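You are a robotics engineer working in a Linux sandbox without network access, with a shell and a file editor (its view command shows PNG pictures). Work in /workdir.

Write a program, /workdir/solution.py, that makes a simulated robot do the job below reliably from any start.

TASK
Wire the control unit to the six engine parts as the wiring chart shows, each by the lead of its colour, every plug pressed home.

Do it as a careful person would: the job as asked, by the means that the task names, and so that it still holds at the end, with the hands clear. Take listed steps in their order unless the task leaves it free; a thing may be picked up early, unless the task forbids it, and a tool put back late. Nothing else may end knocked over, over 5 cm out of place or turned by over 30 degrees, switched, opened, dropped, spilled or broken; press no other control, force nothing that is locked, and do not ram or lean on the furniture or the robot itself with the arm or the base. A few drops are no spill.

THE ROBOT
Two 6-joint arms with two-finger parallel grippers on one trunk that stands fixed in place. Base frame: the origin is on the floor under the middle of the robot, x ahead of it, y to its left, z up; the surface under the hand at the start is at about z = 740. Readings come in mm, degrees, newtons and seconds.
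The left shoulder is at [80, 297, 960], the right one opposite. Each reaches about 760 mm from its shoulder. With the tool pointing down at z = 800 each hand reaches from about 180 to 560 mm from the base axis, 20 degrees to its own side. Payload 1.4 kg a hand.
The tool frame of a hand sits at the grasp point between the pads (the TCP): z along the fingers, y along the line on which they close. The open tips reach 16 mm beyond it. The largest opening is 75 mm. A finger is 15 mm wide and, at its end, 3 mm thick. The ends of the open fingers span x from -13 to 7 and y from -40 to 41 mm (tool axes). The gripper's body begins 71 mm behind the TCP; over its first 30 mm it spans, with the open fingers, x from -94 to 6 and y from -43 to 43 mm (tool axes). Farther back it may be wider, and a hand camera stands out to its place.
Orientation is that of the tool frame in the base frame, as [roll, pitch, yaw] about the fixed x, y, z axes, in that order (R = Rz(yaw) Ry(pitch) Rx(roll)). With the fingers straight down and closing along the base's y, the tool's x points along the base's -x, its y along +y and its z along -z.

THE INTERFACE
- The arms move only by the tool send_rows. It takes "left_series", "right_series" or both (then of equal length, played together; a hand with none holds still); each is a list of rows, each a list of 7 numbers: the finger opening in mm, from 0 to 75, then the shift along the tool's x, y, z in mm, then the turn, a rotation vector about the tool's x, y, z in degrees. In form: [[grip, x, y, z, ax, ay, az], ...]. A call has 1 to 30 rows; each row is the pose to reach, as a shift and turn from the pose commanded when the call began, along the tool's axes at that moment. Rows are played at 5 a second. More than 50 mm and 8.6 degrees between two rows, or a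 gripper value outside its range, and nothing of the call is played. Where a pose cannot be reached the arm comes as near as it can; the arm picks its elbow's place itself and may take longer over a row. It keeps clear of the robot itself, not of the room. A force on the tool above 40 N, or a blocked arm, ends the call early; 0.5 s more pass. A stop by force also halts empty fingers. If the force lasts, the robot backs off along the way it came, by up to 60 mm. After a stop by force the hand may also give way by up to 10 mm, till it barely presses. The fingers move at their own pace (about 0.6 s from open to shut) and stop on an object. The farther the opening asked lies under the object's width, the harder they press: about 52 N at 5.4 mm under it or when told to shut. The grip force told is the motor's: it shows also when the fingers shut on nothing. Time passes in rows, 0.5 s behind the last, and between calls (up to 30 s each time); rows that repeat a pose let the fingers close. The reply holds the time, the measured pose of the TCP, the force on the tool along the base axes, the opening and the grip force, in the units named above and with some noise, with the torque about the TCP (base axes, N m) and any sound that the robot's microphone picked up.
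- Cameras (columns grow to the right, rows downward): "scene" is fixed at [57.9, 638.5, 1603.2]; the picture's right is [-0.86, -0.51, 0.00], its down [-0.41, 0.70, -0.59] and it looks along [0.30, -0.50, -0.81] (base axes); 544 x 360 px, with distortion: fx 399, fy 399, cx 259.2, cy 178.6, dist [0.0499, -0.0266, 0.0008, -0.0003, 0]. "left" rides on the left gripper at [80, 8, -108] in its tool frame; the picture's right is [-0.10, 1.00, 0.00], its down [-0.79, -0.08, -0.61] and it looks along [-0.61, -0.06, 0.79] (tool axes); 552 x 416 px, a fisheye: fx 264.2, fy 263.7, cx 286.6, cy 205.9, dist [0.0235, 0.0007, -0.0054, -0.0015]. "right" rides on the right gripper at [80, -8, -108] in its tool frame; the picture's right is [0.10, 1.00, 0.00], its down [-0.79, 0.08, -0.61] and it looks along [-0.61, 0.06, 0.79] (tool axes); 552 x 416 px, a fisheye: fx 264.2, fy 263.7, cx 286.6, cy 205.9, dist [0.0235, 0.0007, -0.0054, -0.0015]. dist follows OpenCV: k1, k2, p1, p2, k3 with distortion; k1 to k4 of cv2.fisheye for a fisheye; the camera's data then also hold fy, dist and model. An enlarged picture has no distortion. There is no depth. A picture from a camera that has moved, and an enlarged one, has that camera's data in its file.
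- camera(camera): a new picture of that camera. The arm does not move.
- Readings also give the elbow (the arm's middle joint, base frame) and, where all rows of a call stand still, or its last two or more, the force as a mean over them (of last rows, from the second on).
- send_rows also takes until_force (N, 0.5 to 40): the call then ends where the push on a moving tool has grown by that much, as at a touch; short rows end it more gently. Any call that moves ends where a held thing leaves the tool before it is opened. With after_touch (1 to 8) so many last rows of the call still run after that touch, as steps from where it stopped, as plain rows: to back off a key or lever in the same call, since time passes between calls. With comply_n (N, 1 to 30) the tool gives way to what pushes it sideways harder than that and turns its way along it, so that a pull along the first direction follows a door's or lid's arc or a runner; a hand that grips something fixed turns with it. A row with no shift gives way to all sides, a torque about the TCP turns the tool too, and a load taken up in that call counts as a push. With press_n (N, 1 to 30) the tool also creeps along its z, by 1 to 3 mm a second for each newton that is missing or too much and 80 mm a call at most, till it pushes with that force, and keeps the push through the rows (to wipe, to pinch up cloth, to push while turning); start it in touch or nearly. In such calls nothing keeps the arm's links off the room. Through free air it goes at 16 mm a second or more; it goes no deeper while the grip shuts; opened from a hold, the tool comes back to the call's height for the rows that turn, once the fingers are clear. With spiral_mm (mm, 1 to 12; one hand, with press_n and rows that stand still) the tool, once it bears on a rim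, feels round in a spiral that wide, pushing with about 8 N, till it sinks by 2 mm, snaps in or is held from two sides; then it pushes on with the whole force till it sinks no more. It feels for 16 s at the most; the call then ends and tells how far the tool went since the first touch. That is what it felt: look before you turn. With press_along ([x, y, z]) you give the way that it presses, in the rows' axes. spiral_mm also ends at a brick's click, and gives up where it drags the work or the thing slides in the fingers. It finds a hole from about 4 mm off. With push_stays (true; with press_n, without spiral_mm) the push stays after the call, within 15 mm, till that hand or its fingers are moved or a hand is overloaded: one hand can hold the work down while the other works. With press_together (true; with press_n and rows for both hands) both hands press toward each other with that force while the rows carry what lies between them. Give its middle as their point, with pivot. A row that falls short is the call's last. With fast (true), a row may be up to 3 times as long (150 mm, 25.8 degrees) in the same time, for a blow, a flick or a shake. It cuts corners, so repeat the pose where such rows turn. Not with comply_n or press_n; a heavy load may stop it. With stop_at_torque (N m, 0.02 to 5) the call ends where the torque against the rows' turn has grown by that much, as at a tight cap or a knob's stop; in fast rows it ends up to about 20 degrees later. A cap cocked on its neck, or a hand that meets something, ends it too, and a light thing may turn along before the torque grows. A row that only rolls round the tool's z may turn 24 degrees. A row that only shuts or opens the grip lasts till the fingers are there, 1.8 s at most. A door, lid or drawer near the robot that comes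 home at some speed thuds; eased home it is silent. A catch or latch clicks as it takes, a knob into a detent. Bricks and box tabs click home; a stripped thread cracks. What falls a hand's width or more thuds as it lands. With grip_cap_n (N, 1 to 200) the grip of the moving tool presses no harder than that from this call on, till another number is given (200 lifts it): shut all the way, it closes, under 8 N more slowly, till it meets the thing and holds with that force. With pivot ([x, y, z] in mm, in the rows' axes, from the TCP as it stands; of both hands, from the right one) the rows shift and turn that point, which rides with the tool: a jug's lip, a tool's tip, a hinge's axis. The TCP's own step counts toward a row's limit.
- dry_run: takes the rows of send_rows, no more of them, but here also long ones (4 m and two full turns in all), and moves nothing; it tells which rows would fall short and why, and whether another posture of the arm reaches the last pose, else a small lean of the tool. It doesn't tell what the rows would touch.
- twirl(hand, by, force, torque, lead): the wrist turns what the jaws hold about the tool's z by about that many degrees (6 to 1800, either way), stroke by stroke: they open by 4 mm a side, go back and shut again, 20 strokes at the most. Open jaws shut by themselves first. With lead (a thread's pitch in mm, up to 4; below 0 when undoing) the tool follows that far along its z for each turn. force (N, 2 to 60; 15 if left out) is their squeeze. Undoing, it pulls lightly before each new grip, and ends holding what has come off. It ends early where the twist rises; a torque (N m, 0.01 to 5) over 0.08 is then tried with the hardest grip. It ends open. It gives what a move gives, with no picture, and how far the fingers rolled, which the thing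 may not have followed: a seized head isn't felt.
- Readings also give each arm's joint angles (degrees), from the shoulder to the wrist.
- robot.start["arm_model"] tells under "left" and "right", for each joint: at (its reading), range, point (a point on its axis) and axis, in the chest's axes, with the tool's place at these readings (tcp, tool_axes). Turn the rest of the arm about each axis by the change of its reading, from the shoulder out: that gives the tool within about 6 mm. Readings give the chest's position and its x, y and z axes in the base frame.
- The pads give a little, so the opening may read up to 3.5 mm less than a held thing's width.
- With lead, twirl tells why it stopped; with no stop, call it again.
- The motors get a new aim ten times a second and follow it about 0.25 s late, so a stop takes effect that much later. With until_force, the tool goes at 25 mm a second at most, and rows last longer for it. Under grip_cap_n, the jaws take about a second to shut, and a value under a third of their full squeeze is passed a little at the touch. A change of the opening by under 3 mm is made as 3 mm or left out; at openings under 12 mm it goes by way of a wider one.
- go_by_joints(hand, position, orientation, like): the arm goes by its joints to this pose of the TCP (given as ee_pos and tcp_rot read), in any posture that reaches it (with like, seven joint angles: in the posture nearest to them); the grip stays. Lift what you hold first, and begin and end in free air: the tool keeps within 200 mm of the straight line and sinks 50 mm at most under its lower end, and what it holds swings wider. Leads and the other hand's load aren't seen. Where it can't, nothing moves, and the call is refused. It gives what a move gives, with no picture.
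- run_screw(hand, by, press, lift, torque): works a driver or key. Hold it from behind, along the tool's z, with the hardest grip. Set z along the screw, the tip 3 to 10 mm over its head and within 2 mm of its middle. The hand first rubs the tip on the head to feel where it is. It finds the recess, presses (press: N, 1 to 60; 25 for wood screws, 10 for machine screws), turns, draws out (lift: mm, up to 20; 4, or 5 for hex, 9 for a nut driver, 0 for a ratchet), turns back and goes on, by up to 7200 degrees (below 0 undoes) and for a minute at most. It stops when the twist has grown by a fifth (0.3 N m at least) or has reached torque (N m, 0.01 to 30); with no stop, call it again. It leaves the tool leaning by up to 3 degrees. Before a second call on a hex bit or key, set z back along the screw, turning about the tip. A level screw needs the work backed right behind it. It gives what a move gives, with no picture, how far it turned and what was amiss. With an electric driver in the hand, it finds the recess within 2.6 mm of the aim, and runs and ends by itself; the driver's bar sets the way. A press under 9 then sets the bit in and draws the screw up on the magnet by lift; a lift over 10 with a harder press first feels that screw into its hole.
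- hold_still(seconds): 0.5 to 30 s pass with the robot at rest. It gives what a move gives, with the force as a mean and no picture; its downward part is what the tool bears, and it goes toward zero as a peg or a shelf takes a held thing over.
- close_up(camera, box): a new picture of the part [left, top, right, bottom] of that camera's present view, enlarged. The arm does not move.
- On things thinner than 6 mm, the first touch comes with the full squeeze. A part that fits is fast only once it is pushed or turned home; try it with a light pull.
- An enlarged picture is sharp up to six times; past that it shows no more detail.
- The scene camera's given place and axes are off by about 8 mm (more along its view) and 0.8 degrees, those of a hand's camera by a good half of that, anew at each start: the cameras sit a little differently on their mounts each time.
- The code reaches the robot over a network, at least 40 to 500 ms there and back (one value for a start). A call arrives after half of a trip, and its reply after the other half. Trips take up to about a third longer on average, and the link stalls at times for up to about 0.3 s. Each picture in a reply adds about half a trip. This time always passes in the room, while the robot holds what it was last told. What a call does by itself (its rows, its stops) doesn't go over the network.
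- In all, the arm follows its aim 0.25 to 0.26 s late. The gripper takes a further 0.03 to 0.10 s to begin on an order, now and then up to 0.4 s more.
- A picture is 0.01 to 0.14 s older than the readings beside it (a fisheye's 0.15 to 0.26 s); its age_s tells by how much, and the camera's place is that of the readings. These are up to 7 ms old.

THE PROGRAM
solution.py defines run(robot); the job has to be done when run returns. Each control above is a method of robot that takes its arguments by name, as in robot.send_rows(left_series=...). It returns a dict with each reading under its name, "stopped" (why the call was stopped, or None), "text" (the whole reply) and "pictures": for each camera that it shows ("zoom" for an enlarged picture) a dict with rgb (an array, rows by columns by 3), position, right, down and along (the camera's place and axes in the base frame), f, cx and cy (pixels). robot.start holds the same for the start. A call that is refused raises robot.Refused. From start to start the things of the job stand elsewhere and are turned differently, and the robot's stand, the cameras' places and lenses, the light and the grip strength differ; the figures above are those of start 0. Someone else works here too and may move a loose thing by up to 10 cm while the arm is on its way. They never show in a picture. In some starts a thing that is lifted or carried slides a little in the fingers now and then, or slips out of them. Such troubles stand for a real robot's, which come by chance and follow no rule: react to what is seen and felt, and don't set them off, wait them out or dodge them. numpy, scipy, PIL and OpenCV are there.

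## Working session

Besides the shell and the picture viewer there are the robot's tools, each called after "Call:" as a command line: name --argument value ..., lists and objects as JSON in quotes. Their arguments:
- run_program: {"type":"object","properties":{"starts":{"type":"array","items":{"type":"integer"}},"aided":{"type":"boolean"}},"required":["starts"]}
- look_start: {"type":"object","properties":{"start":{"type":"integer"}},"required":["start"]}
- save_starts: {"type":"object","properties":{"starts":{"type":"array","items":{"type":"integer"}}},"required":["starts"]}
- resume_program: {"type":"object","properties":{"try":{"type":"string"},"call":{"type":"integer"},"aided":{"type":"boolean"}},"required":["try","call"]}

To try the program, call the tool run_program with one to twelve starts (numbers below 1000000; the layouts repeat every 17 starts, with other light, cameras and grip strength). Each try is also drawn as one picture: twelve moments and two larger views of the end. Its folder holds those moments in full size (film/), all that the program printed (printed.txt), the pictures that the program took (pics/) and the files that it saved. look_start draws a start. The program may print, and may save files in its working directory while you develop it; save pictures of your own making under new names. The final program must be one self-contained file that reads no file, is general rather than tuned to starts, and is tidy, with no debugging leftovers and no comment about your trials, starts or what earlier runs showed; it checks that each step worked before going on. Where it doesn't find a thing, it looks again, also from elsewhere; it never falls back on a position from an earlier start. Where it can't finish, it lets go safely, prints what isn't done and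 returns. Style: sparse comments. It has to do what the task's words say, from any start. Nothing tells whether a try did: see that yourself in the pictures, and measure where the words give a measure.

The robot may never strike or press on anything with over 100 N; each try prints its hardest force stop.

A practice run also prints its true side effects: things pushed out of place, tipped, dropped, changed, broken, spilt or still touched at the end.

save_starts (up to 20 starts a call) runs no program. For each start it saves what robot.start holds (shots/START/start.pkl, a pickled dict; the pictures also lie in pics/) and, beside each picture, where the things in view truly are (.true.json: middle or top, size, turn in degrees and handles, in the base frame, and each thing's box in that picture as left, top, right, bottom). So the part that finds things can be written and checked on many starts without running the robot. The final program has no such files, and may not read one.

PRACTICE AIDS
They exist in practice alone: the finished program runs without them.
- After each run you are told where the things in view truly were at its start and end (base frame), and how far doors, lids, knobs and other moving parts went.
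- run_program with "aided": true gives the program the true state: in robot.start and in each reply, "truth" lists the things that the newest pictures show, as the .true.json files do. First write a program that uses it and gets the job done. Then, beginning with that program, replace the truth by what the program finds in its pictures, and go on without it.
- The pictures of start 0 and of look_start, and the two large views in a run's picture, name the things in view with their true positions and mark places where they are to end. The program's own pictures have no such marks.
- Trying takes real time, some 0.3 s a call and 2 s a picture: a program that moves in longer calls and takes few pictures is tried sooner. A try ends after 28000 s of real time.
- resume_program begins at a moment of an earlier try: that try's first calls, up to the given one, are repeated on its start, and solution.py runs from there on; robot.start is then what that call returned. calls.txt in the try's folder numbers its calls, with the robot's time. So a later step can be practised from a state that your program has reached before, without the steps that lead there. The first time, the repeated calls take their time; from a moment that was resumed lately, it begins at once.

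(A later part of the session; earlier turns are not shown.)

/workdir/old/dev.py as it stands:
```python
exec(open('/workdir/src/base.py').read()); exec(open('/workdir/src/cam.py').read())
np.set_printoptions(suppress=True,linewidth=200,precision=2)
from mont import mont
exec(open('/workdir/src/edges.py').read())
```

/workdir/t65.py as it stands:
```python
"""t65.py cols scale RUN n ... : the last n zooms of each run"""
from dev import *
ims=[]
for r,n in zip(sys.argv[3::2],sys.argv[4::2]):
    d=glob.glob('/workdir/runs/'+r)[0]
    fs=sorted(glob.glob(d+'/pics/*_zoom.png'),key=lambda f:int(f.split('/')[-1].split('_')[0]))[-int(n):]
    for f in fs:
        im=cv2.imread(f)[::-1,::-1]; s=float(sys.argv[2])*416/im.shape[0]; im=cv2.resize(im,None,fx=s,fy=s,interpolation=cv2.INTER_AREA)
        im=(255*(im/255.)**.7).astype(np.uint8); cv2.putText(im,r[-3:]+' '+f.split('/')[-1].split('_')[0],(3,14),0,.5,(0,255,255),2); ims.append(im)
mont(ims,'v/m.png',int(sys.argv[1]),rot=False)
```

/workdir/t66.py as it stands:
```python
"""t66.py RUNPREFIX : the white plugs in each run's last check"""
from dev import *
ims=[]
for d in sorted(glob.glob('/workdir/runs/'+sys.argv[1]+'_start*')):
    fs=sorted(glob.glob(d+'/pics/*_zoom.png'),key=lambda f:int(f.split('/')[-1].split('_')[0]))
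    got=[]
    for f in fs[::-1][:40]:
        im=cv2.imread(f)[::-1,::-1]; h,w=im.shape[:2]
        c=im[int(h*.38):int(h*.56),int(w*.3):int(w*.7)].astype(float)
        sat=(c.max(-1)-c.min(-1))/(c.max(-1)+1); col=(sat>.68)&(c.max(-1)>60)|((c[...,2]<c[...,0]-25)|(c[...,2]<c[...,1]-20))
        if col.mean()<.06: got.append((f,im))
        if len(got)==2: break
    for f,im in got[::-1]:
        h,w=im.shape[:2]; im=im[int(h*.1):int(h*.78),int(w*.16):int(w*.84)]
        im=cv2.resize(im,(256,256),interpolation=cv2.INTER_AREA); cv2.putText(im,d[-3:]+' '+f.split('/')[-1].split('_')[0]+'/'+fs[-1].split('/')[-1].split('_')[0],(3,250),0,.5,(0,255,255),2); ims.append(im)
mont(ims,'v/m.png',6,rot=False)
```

View /workdir/v/m.png

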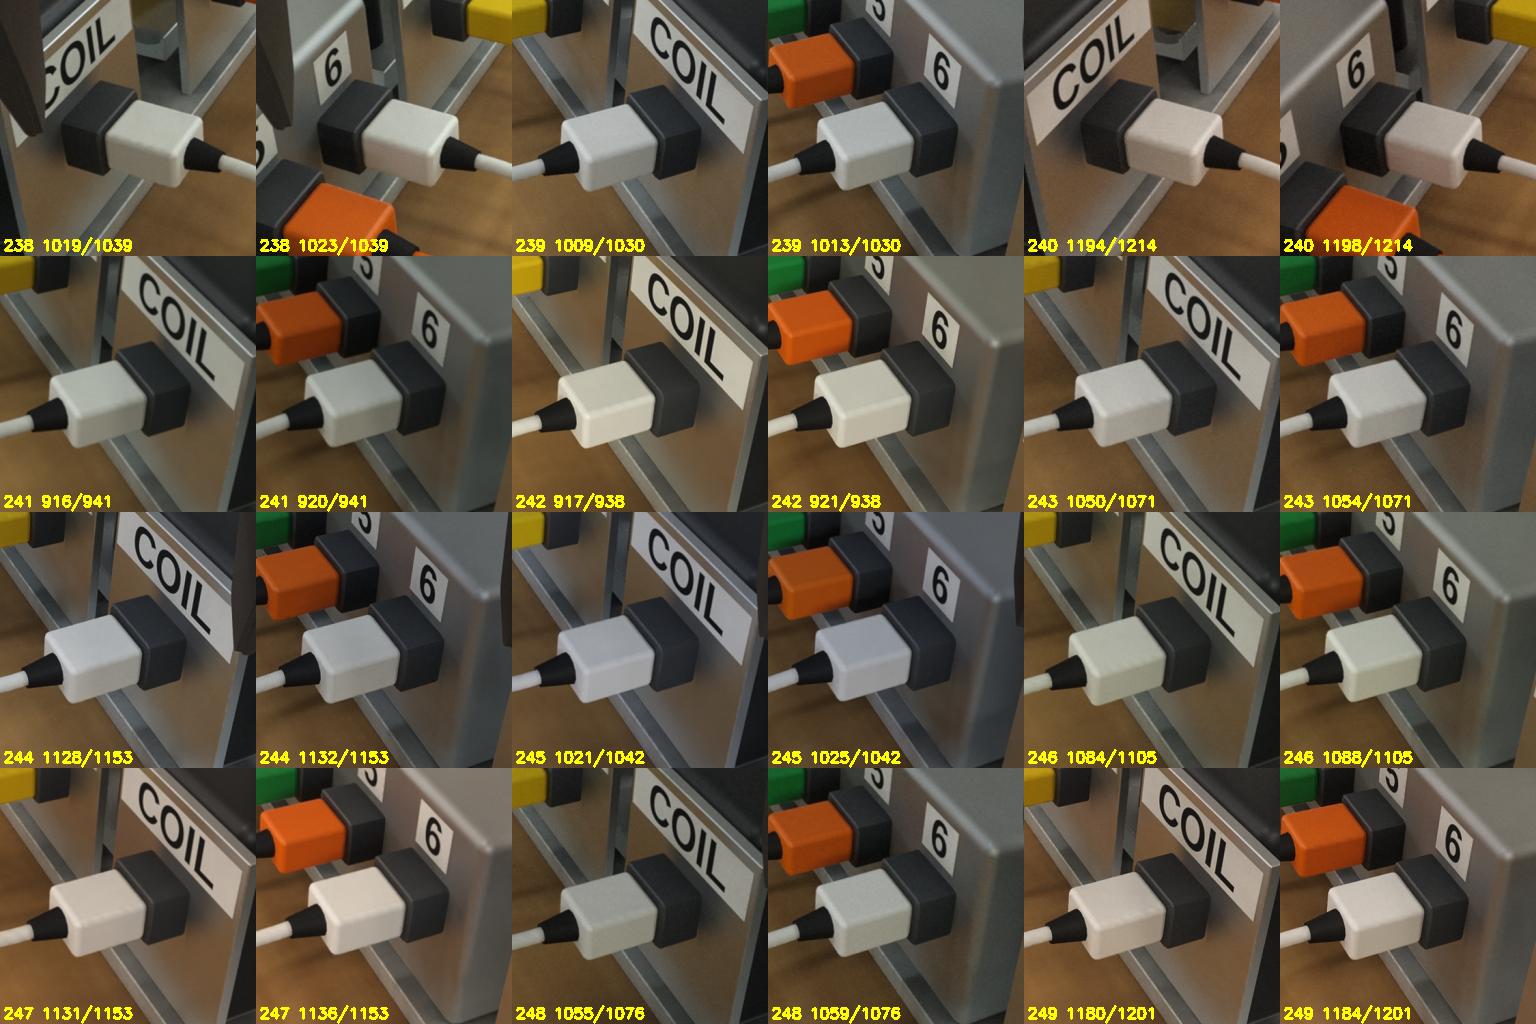

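Call:
run_program --starts '[250,251,252,253,254]'

```text
start 250: the program ran to its end; ended at 1324 s after 858 calls; force stops 0; side effects: none; picture: runs/052_start250/film.png
truly, at the start (base frame, mm): blue lead middle [459.0, -252.0, 743.0]; blue plug middle [480.0, -124.0, 747.0], turned -20.0 degrees; blue plug middle [523.0, -139.0, 747.0], turned -20.0 degrees; red lead middle [482.0, -54.0, 743.0]; red plug middle [486.0, 52.0, 747.0], turned 21.0 degrees; red plug middle [529.0, 68.0, 747.0], turned 21.0 degrees; yellow lead middle [370.0, -322.0, 743.0]; yellow plug middle [303.0, -211.0, 747.0], turned 21.0 degrees; yellow plug middle [346.0, -194.0, 747.0], turned 21.0 degrees; green lead middle [280.0, 345.0, 743.0]; green plug middle [297.0, 216.0, 747.0], turned -162.0 degrees; green plug middle [341.0, 230.0, 747.0], turned -162.0 degrees; orange lead middle [328.0, 116.0, 743.0]; orange plug middle [286.0, -5.0, 747.0], turned -170.0 degrees; orange plug middle [331.0, 3.0, 747.0], turned -170.0 degrees; white lead middle [481.0, 296.0, 743.0]
truly, at the end (base frame, mm): blue lead middle [432.0, 237.0, 774.0]; blue plug middle [529.0, 306.0, 788.0], turned -89.0 degrees; blue plug middle [529.0, 140.0, 788.0], turned -90.0 degrees; red lead middle [434.0, 260.0, 767.0]; red plug middle [529.0, 402.0, 789.0], turned -90.0 degrees; red plug middle [529.0, 101.0, 788.0], turned -91.0 degrees; yellow lead middle [412.0, -38.0, 764.0]; yellow plug middle [529.0, 60.0, 788.0], turned -90.0 degrees; yellow plug middle [529.0, -136.0, 788.0], turned -90.0 degrees; green lead middle [412.0, 123.0, 765.0]; green plug middle [529.0, 20.0, 788.0], turned -90.0 degrees; green plug middle [529.0, 216.0, 788.0], turned -90.0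 degrees; orange lead middle [432.0, -166.0, 767.0]; orange plug middle [529.0, -322.0, 788.0], turned -90.0 degrees; orange plug middle [529.0, -20.0, 788.0], turned -90.0 degrees; white lead middle [421.0, -152.0, 787.0]
All twelve plugs are home.

start 251: the program ran to its end; ended at 1510 s after 950 calls; force stops 0; side effects: none; picture: runs/052_start251/film.png
truly, at the start (base frame, mm): blue lead middle [450.0, -157.0, 743.0]; blue plug middle [403.0, -36.0, 747.0], turned 11.0 degrees; blue plug middle [448.0, -27.0, 747.0], turned 11.0 degrees; red lead middle [508.0, 73.0, 743.0]; red plug middle [459.0, 193.0, 747.0], turned 12.0 degrees; red plug middle [504.0, 203.0, 747.0], turned 12.0 degrees; yellow lead middle [313.0, -121.0, 743.0]; yellow plug middle [299.0, 8.0, 747.0], turned -4.0 degrees; yellow plug middle [345.0, 5.0, 747.0], turned -4.0 degrees; green lead middle [270.0, 525.0, 743.0]; green plug middle [290.0, 397.0, 747.0], turned -161.0 degrees; green plug middle [334.0, 412.0, 747.0], turned -161.0 degrees; orange lead middle [330.0, 321.0, 743.0]; orange plug middle [306.0, 222.0, 747.0], turned 173.0 degrees; orange plug middle [352.0, 216.0, 747.0], turned 173.0 degrees; white lead middle [520.0, 485.0, 743.0]
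truly, at the end (base frame, mm): blue lead middle [422.0, 370.0, 766.0]; blue plug middle [529.0, 290.0, 788.0], turned -90.0 degrees; blue plug middle [529.0, 456.0, 788.0], turned -90.0 degrees; red lead middle [435.0, 407.0, 765.0]; red plug middle [529.0, 250.0, 788.0], turned 90.0 degrees; red plug middle [528.0, 551.0, 788.0], turned 91.0 degrees; yellow lead middle [411.0, 112.0, 765.0]; yellow plug middle [529.0, 210.0, 788.0], turned -90.0 degrees; yellow plug middle [529.0, 14.0, 788.0], turned -90.0 degrees; green lead middle [412.0, 269.0, 764.0]; green plug middle [529.0, 170.0, 788.0], turned -90.0 degrees; green plug middle [529.0, 366.0, 788.0], turned -90.0 degrees; orange lead middle [449.0, -24.0, 779.0]; orange plug middle [529.0, 130.0, 788.0], turned -90.0 degrees; orange plug middle [529.0, -172.0, 788.0], turned -90.0 degrees; white lead middle [410.0, 25.0, 767.0]
Trying again: the white lead slipped out of the fingers.
All twelve plugs are home.

start 252: the program ran to its end; ended at 1757 s after 870 calls; force stops 0; side effects: none; picture: runs/052_start252/film.png
truly, at the start (base frame, mm): blue lead middle [414.0, -264.0, 743.0]; blue plug middle [438.0, -136.0, 747.0], turned -20.0 degrees; blue plug middle [481.0, -152.0, 747.0], turned -20.0 degrees; red lead middle [457.0, 75.0, 743.0]; red plug middle [436.0, 203.0, 747.0], turned -1.0 degrees; red plug middle [482.0, 203.0, 747.0], turned -1.0 degrees; yellow lead middle [315.0, -166.0, 743.0]; yellow plug middle [320.0, -37.0, 747.0], turned -12.0 degrees; yellow plug middle [365.0, -46.0, 747.0], turned -12.0 degrees; green lead middle [239.0, 488.0, 743.0]; green plug middle [231.0, 358.0, 747.0], turned -173.0 degrees; green plug middle [277.0, 364.0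, 747.0], turned -173.0 degrees; orange lead middle [293.0, 182.0, 743.0]; orange plug middle [234.0, 66.0, 747.0], turned 163.0 degrees; orange plug middle [278.0, 53.0, 747.0], turned 163.0 degrees; white lead middle [434.0, 409.0, 743.0]
truly, at the end (base frame, mm): blue lead middle [381.0, 339.0, 774.0]; blue plug middle [479.0, 406.0, 788.0], turned -90.0 degrees; blue plug middle [479.0, 240.0, 788.0], turned -90.0 degrees; red lead middle [381.0, 351.0, 765.0]; red plug middle [479.0, 502.0, 788.0], turned -90.0 degrees; red plug middle [479.0, 200.0, 788.0], turned -90.0 degrees; yellow lead middle [361.0, 63.0, 764.0]; yellow plug middle [479.0, 160.0, 788.0], turned -90.0 degrees; yellow plug middle [479.0, -36.0, 788.0], turned -90.0 degrees; green lead middle [362.0, 219.0, 764.0]; green plug middle [479.0, 120.0, 788.0], turned -90.0 degrees; green plug middle [479.0, 316.0, 788.0], turned -90.0 degrees; orange lead middle [378.0, -70.0, 770.0]; orange plug middle [479.0, -222.0, 788.0], turned -91.0 degrees; orange plug middle [479.0, 80.0, 788.0], turned -90.0 degrees; white lead middle [372.0, -37.0, 769.0]
All twelve plugs are home.

start 253: the program ran to its end; ended at 1749 s after 958 calls; force stops 0; side effects: none; picture: runs/052_start253/film.png
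truly, at the start (base frame, mm): blue lead middle [421.0, -282.0, 744.0]; blue plug middle [407.0, -153.0, 747.0], turned 0.0 degrees; blue plug middle [452.0, -156.0, 747.0], turned -6.0 degrees; red lead middle [476.0, -15.0, 743.0]; red plug middle [456.0, 113.0, 747.0], turned -2.0 degrees; red plug middle [501.0, 112.0, 747.0], turned -1.0 degrees; yellow lead middle [355.0, -272.0, 744.0]; yellow plug middle [290.0, -162.0, 747.0], turned 22.0 degrees; yellow plug middle [326.0, -146.0, 747.0], turned 19.0 degrees; green lead middle [365.0, 377.0, 743.0]; green plug middle [310.0, 259.0, 747.0], turned 165.0 degrees; green plug middle [354.0, 247.0, 747.0], turned 164.0 degrees; orange lead middle [405.0, 110.0, 743.0]; orange plug middle [317.0, 14.0, 747.0], turned 148.0 degrees; orange plug middle [357.0, -11.0, 747.0], turned 148.0 degrees; white lead middle [435.0, 402.0, 744.0]
truly, at the end (base frame, mm): blue lead middle [421.0, 273.0, 768.0]; blue plug middle [529.0, 190.0, 788.0], turned -90.0 degrees; blue plug middle [529.0, 356.0, 788.0], turned -90.0 degrees; red lead middle [457.0, 301.0, 771.0]; red plug middle [529.0, 150.0, 788.0], turned -90.0 degrees; red plug middle [529.0, 452.0, 788.0], turned -89.0 degrees; yellow lead middle [411.0, 14.0, 765.0]; yellow plug middle [529.0, 110.0, 788.0], turned -90.0 degrees; yellow plug middle [529.0, -86.0, 788.0], turned -90.0 degrees; green lead middle [413.0, 178.0, 765.0]; green plug middle [529.0, 70.0, 788.0], turned -90.0 degrees; green plug middle [529.0, 266.0, 788.0], turned -90.0 degrees; orange lead middle [427.0, -121.0, 771.0]; orange plug middle [529.0, -272.0, 788.0], turned -90.0 degrees; orange plug middle [529.0, 30.0, 788.0], turned -89.0 degrees; white lead middle [408.0,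 -92.0, 763.0]
All twelve plugs are home.

start 254: the program ran to its end; ended at 1651 s after 907 calls; force stops 0; side effects: none; picture: runs/052_start254/film.png
truly, at the start (base frame, mm): blue lead middle [394.0, -216.0, 743.0]; blue plug middle [346.0, -94.0, 747.0], turned 11.0 degrees; blue plug middle [392.0, -86.0, 747.0], turned 11.0 degrees; red lead middle [348.0, 79.0, 743.0]; red plug middle [321.0, 208.0, 747.0], turned -3.0 degrees; red plug middle [367.0, 206.0, 747.0], turned -3.0 degrees; yellow lead middle [315.0, -152.0, 743.0]; yellow plug middle [276.0, -30.0, 747.0], turned 12.0 degrees; yellow plug middle [321.0, -20.0, 747.0], turned 12.0 degrees; green lead middle [258.0, 471.0, 743.0]; green plug middle [258.0, 341.0, 747.0], turned -170.0 degrees; green plug middle [303.0, 349.0, 747.0], turned -170.0 degrees; orange lead middle [278.0, 186.0, 743.0]; orange plug middle [240.0, 64.0, 747.0], turned 168.0 degrees; orange plug middle [285.0, 54.0, 747.0], turned 168.0 degrees; white lead middle [462.0, 447.0, 743.0]
truly, at the end (base frame, mm): blue lead middle [359.0, 326.0, 770.0]; blue plug middle [479.0, 406.0, 788.0], turned -90.0 degrees; blue plug middle [479.0, 240.0, 788.0], turned -90.0 degrees; red lead middle [380.0, 343.0, 768.0]; red plug middle [479.0, 502.0, 788.0], turned -89.0 degrees; red plug middle [479.0, 200.0, 788.0], turned -90.0 degrees; yellow lead middle [361.0, 66.0, 764.0]; yellow plug middle [479.0, 160.0, 788.0], turned -90.0 degrees; yellow plug middle [479.0, -36.0, 788.0], turned -90.0 degrees; green lead middle [361.0, 222.0, 766.0]; green plug middle [479.0, 120.0, 787.0], turned -90.0 degrees; green plug middle [479.0, 316.0, 788.0], turned -90.0 degrees; orange lead middle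 [377.0, -72.0, 772.0]; orange plug middle [479.0, -222.0, 788.0], turned -90.0 degrees; orange plug middle [479.0, 80.0, 788.0], turned -89.0 degrees; white lead middle [358.0, -45.0, 765.0]
All twelve plugs are home.
```

```bash
cd /workdir; python3 t66.py 052; cp v/m.png v/w.png; python3 t65.py 6 .62 052_start251 4; python3 - <<'E'
import cv2,numpy as np
a,b=cv2.imread('/workdir/v/w.png'),cv2.imread('/workdir/v/m.png'); w=max(a.shape[1],b.shape[1])
cv2.imwrite('/workdir/v/m.png',np.vstack([np.pad(x,((0,0),(0,w-x.shape[1]),(0,0))) for x in (a,b)]))
E
cmp solution.py runs/052_start254/solution.py && cmp solution.py runs/051_start238/solution.py && echo "same file as run"; grep -nE "open\(|pickle|truth|\blog\(|dbg\(|import " solution.py; grep -nE "^\s*#" solution.py | grep -v -- "-----" | cut -c1-160; cat runs/05[12]_start*/printed.txt | grep -vE "^truly|^start" | sed -E 's/(red|blue|green|yellow|white|orange)/C/; s/socket \w+/socket S/' | cut -c1-130 | sort | uniq -c | sort -rn
```

```text
same file as run
7:from collections import Counter, namedtuple
8:from contextlib import suppress
9:from functools import partial
10:from itertools import islice, repeat
12:import cv2
13:import numpy as np
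14:from scipy.ndimage import gaussian_filter1d
15:from scipy.spatial import ConvexHull
16:from scipy.spatial.transform import Rotation
274:    slope = 2 * gaussian_filter1d(np.log(rgb + 60), 1.5, axis=1, order=1)
424:    grey = np.log(cv2.GaussianBlur(view.rgb.mean(2), (0, 0), 1.5) + 20)
448:                for i in np.nonzero(np.abs(np.log(scale * ratio ** .5)) < .22)[0]:
1043:    logs, wood = np.log(np.maximum(rgb, 0) + 8), np.float32(likeness(rgb, 'wood') > .9)[..., None]
1044:    ground = cv2.GaussianBlur(np.dstack([logs * wood, wood]), (0, 0), 9) + 1e-3 * np.r_[np.log(WOOD + 8), 1]
21:# Where the sockets lie along the bench, and the two sockets that the wiring chart gives each lead.
131:# Cuts through a finger: tool z, the x of its sloping edge, its thickness.
155:# Where each hue begins, is sure from and to, and ends, in degrees.
228:# Edge samples are rows of ten: point, direction, outward side and kind.
475:# The convex pieces of a plug from its cable to its nose: where each ends, its corners, whether it is coloured.
617:# An arm's errors: joint offsets, sag under load, the camera's shift and turn on its mount, a shift of the whole arm.
893:# The x and z of the cable that hangs from a seated plug.
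1006:# The way in which a thin cable shifts the wood's colour, and how far that may be off, in degrees.
1134:# Points on both sides of a plug, where the fingers need room.
1706:    # ---- getting about and looking
1791:    # ---- leads
1892:    # ---- plugs
2054:        # The approach slants where the first joint would otherwise stand still, within its play.
2127:    # ---- checking
2220:    # ---- the whole
     17 All twelve plugs are home.
      8 Pressing the plug in socket S again.
      5 Trying again: the fingers do not get down beside the C plug.
      5 Trying again: the C plug is not held squarely.
      4 Trying again: the fingers did not get the C cable alone.
      3 Trying again: the C plug does not go into socket S.
      3 Trying again: no way to move the C lead.
      2 Trying again: the left arm stopped short: stopped in row 1 (left hand): the force on the tool passed its limit at 40 N (the readin
      2 Trying again: the C plug did not tip over.
      1 Trying again: the right arm stopped short: stopped in row 6 (right hand): the held thing left the tool; the commanded pose is now 
      1 Trying again: the C lead slipped out of the fingers.
```

View /workdir/v/m.png

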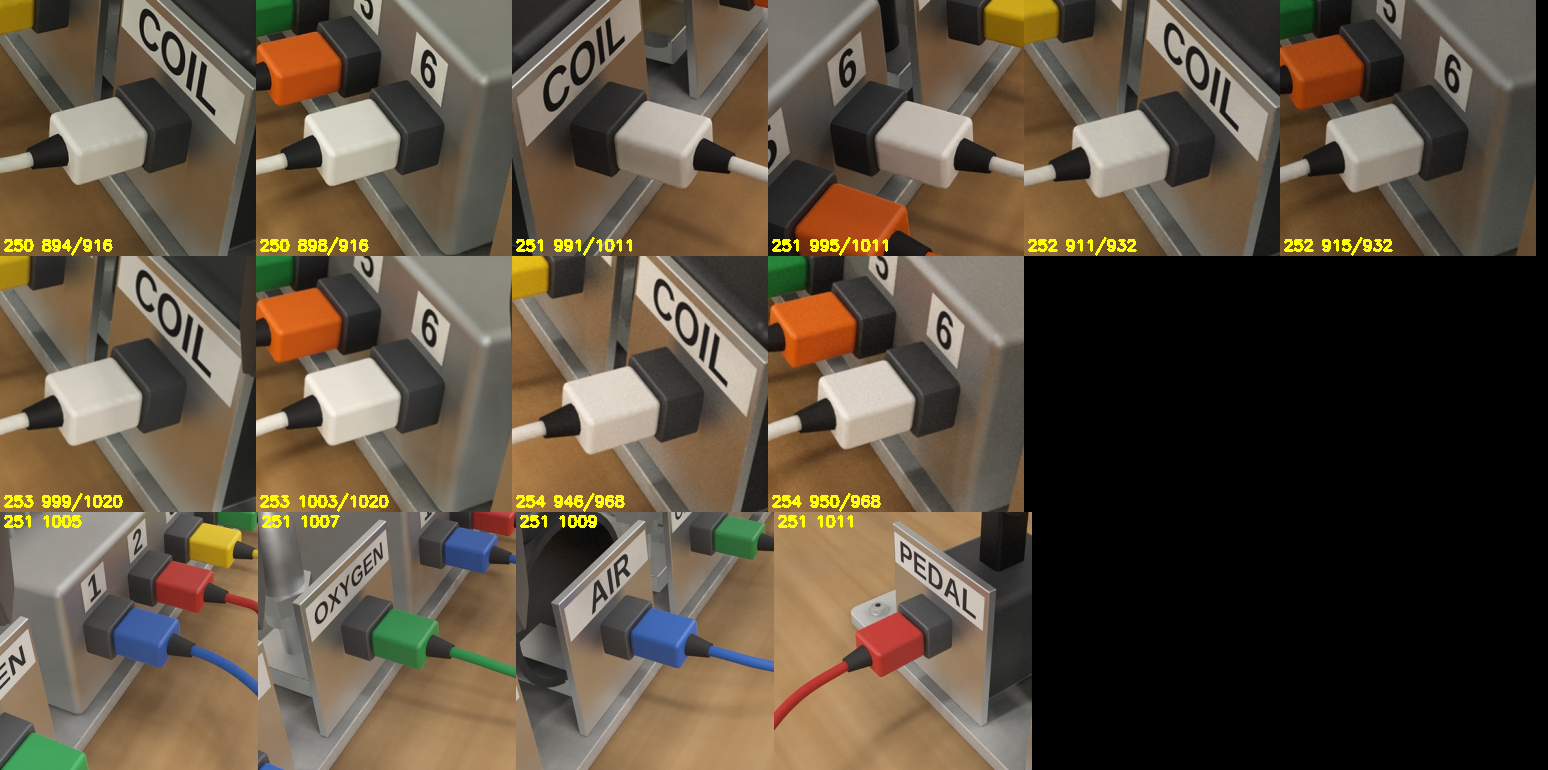

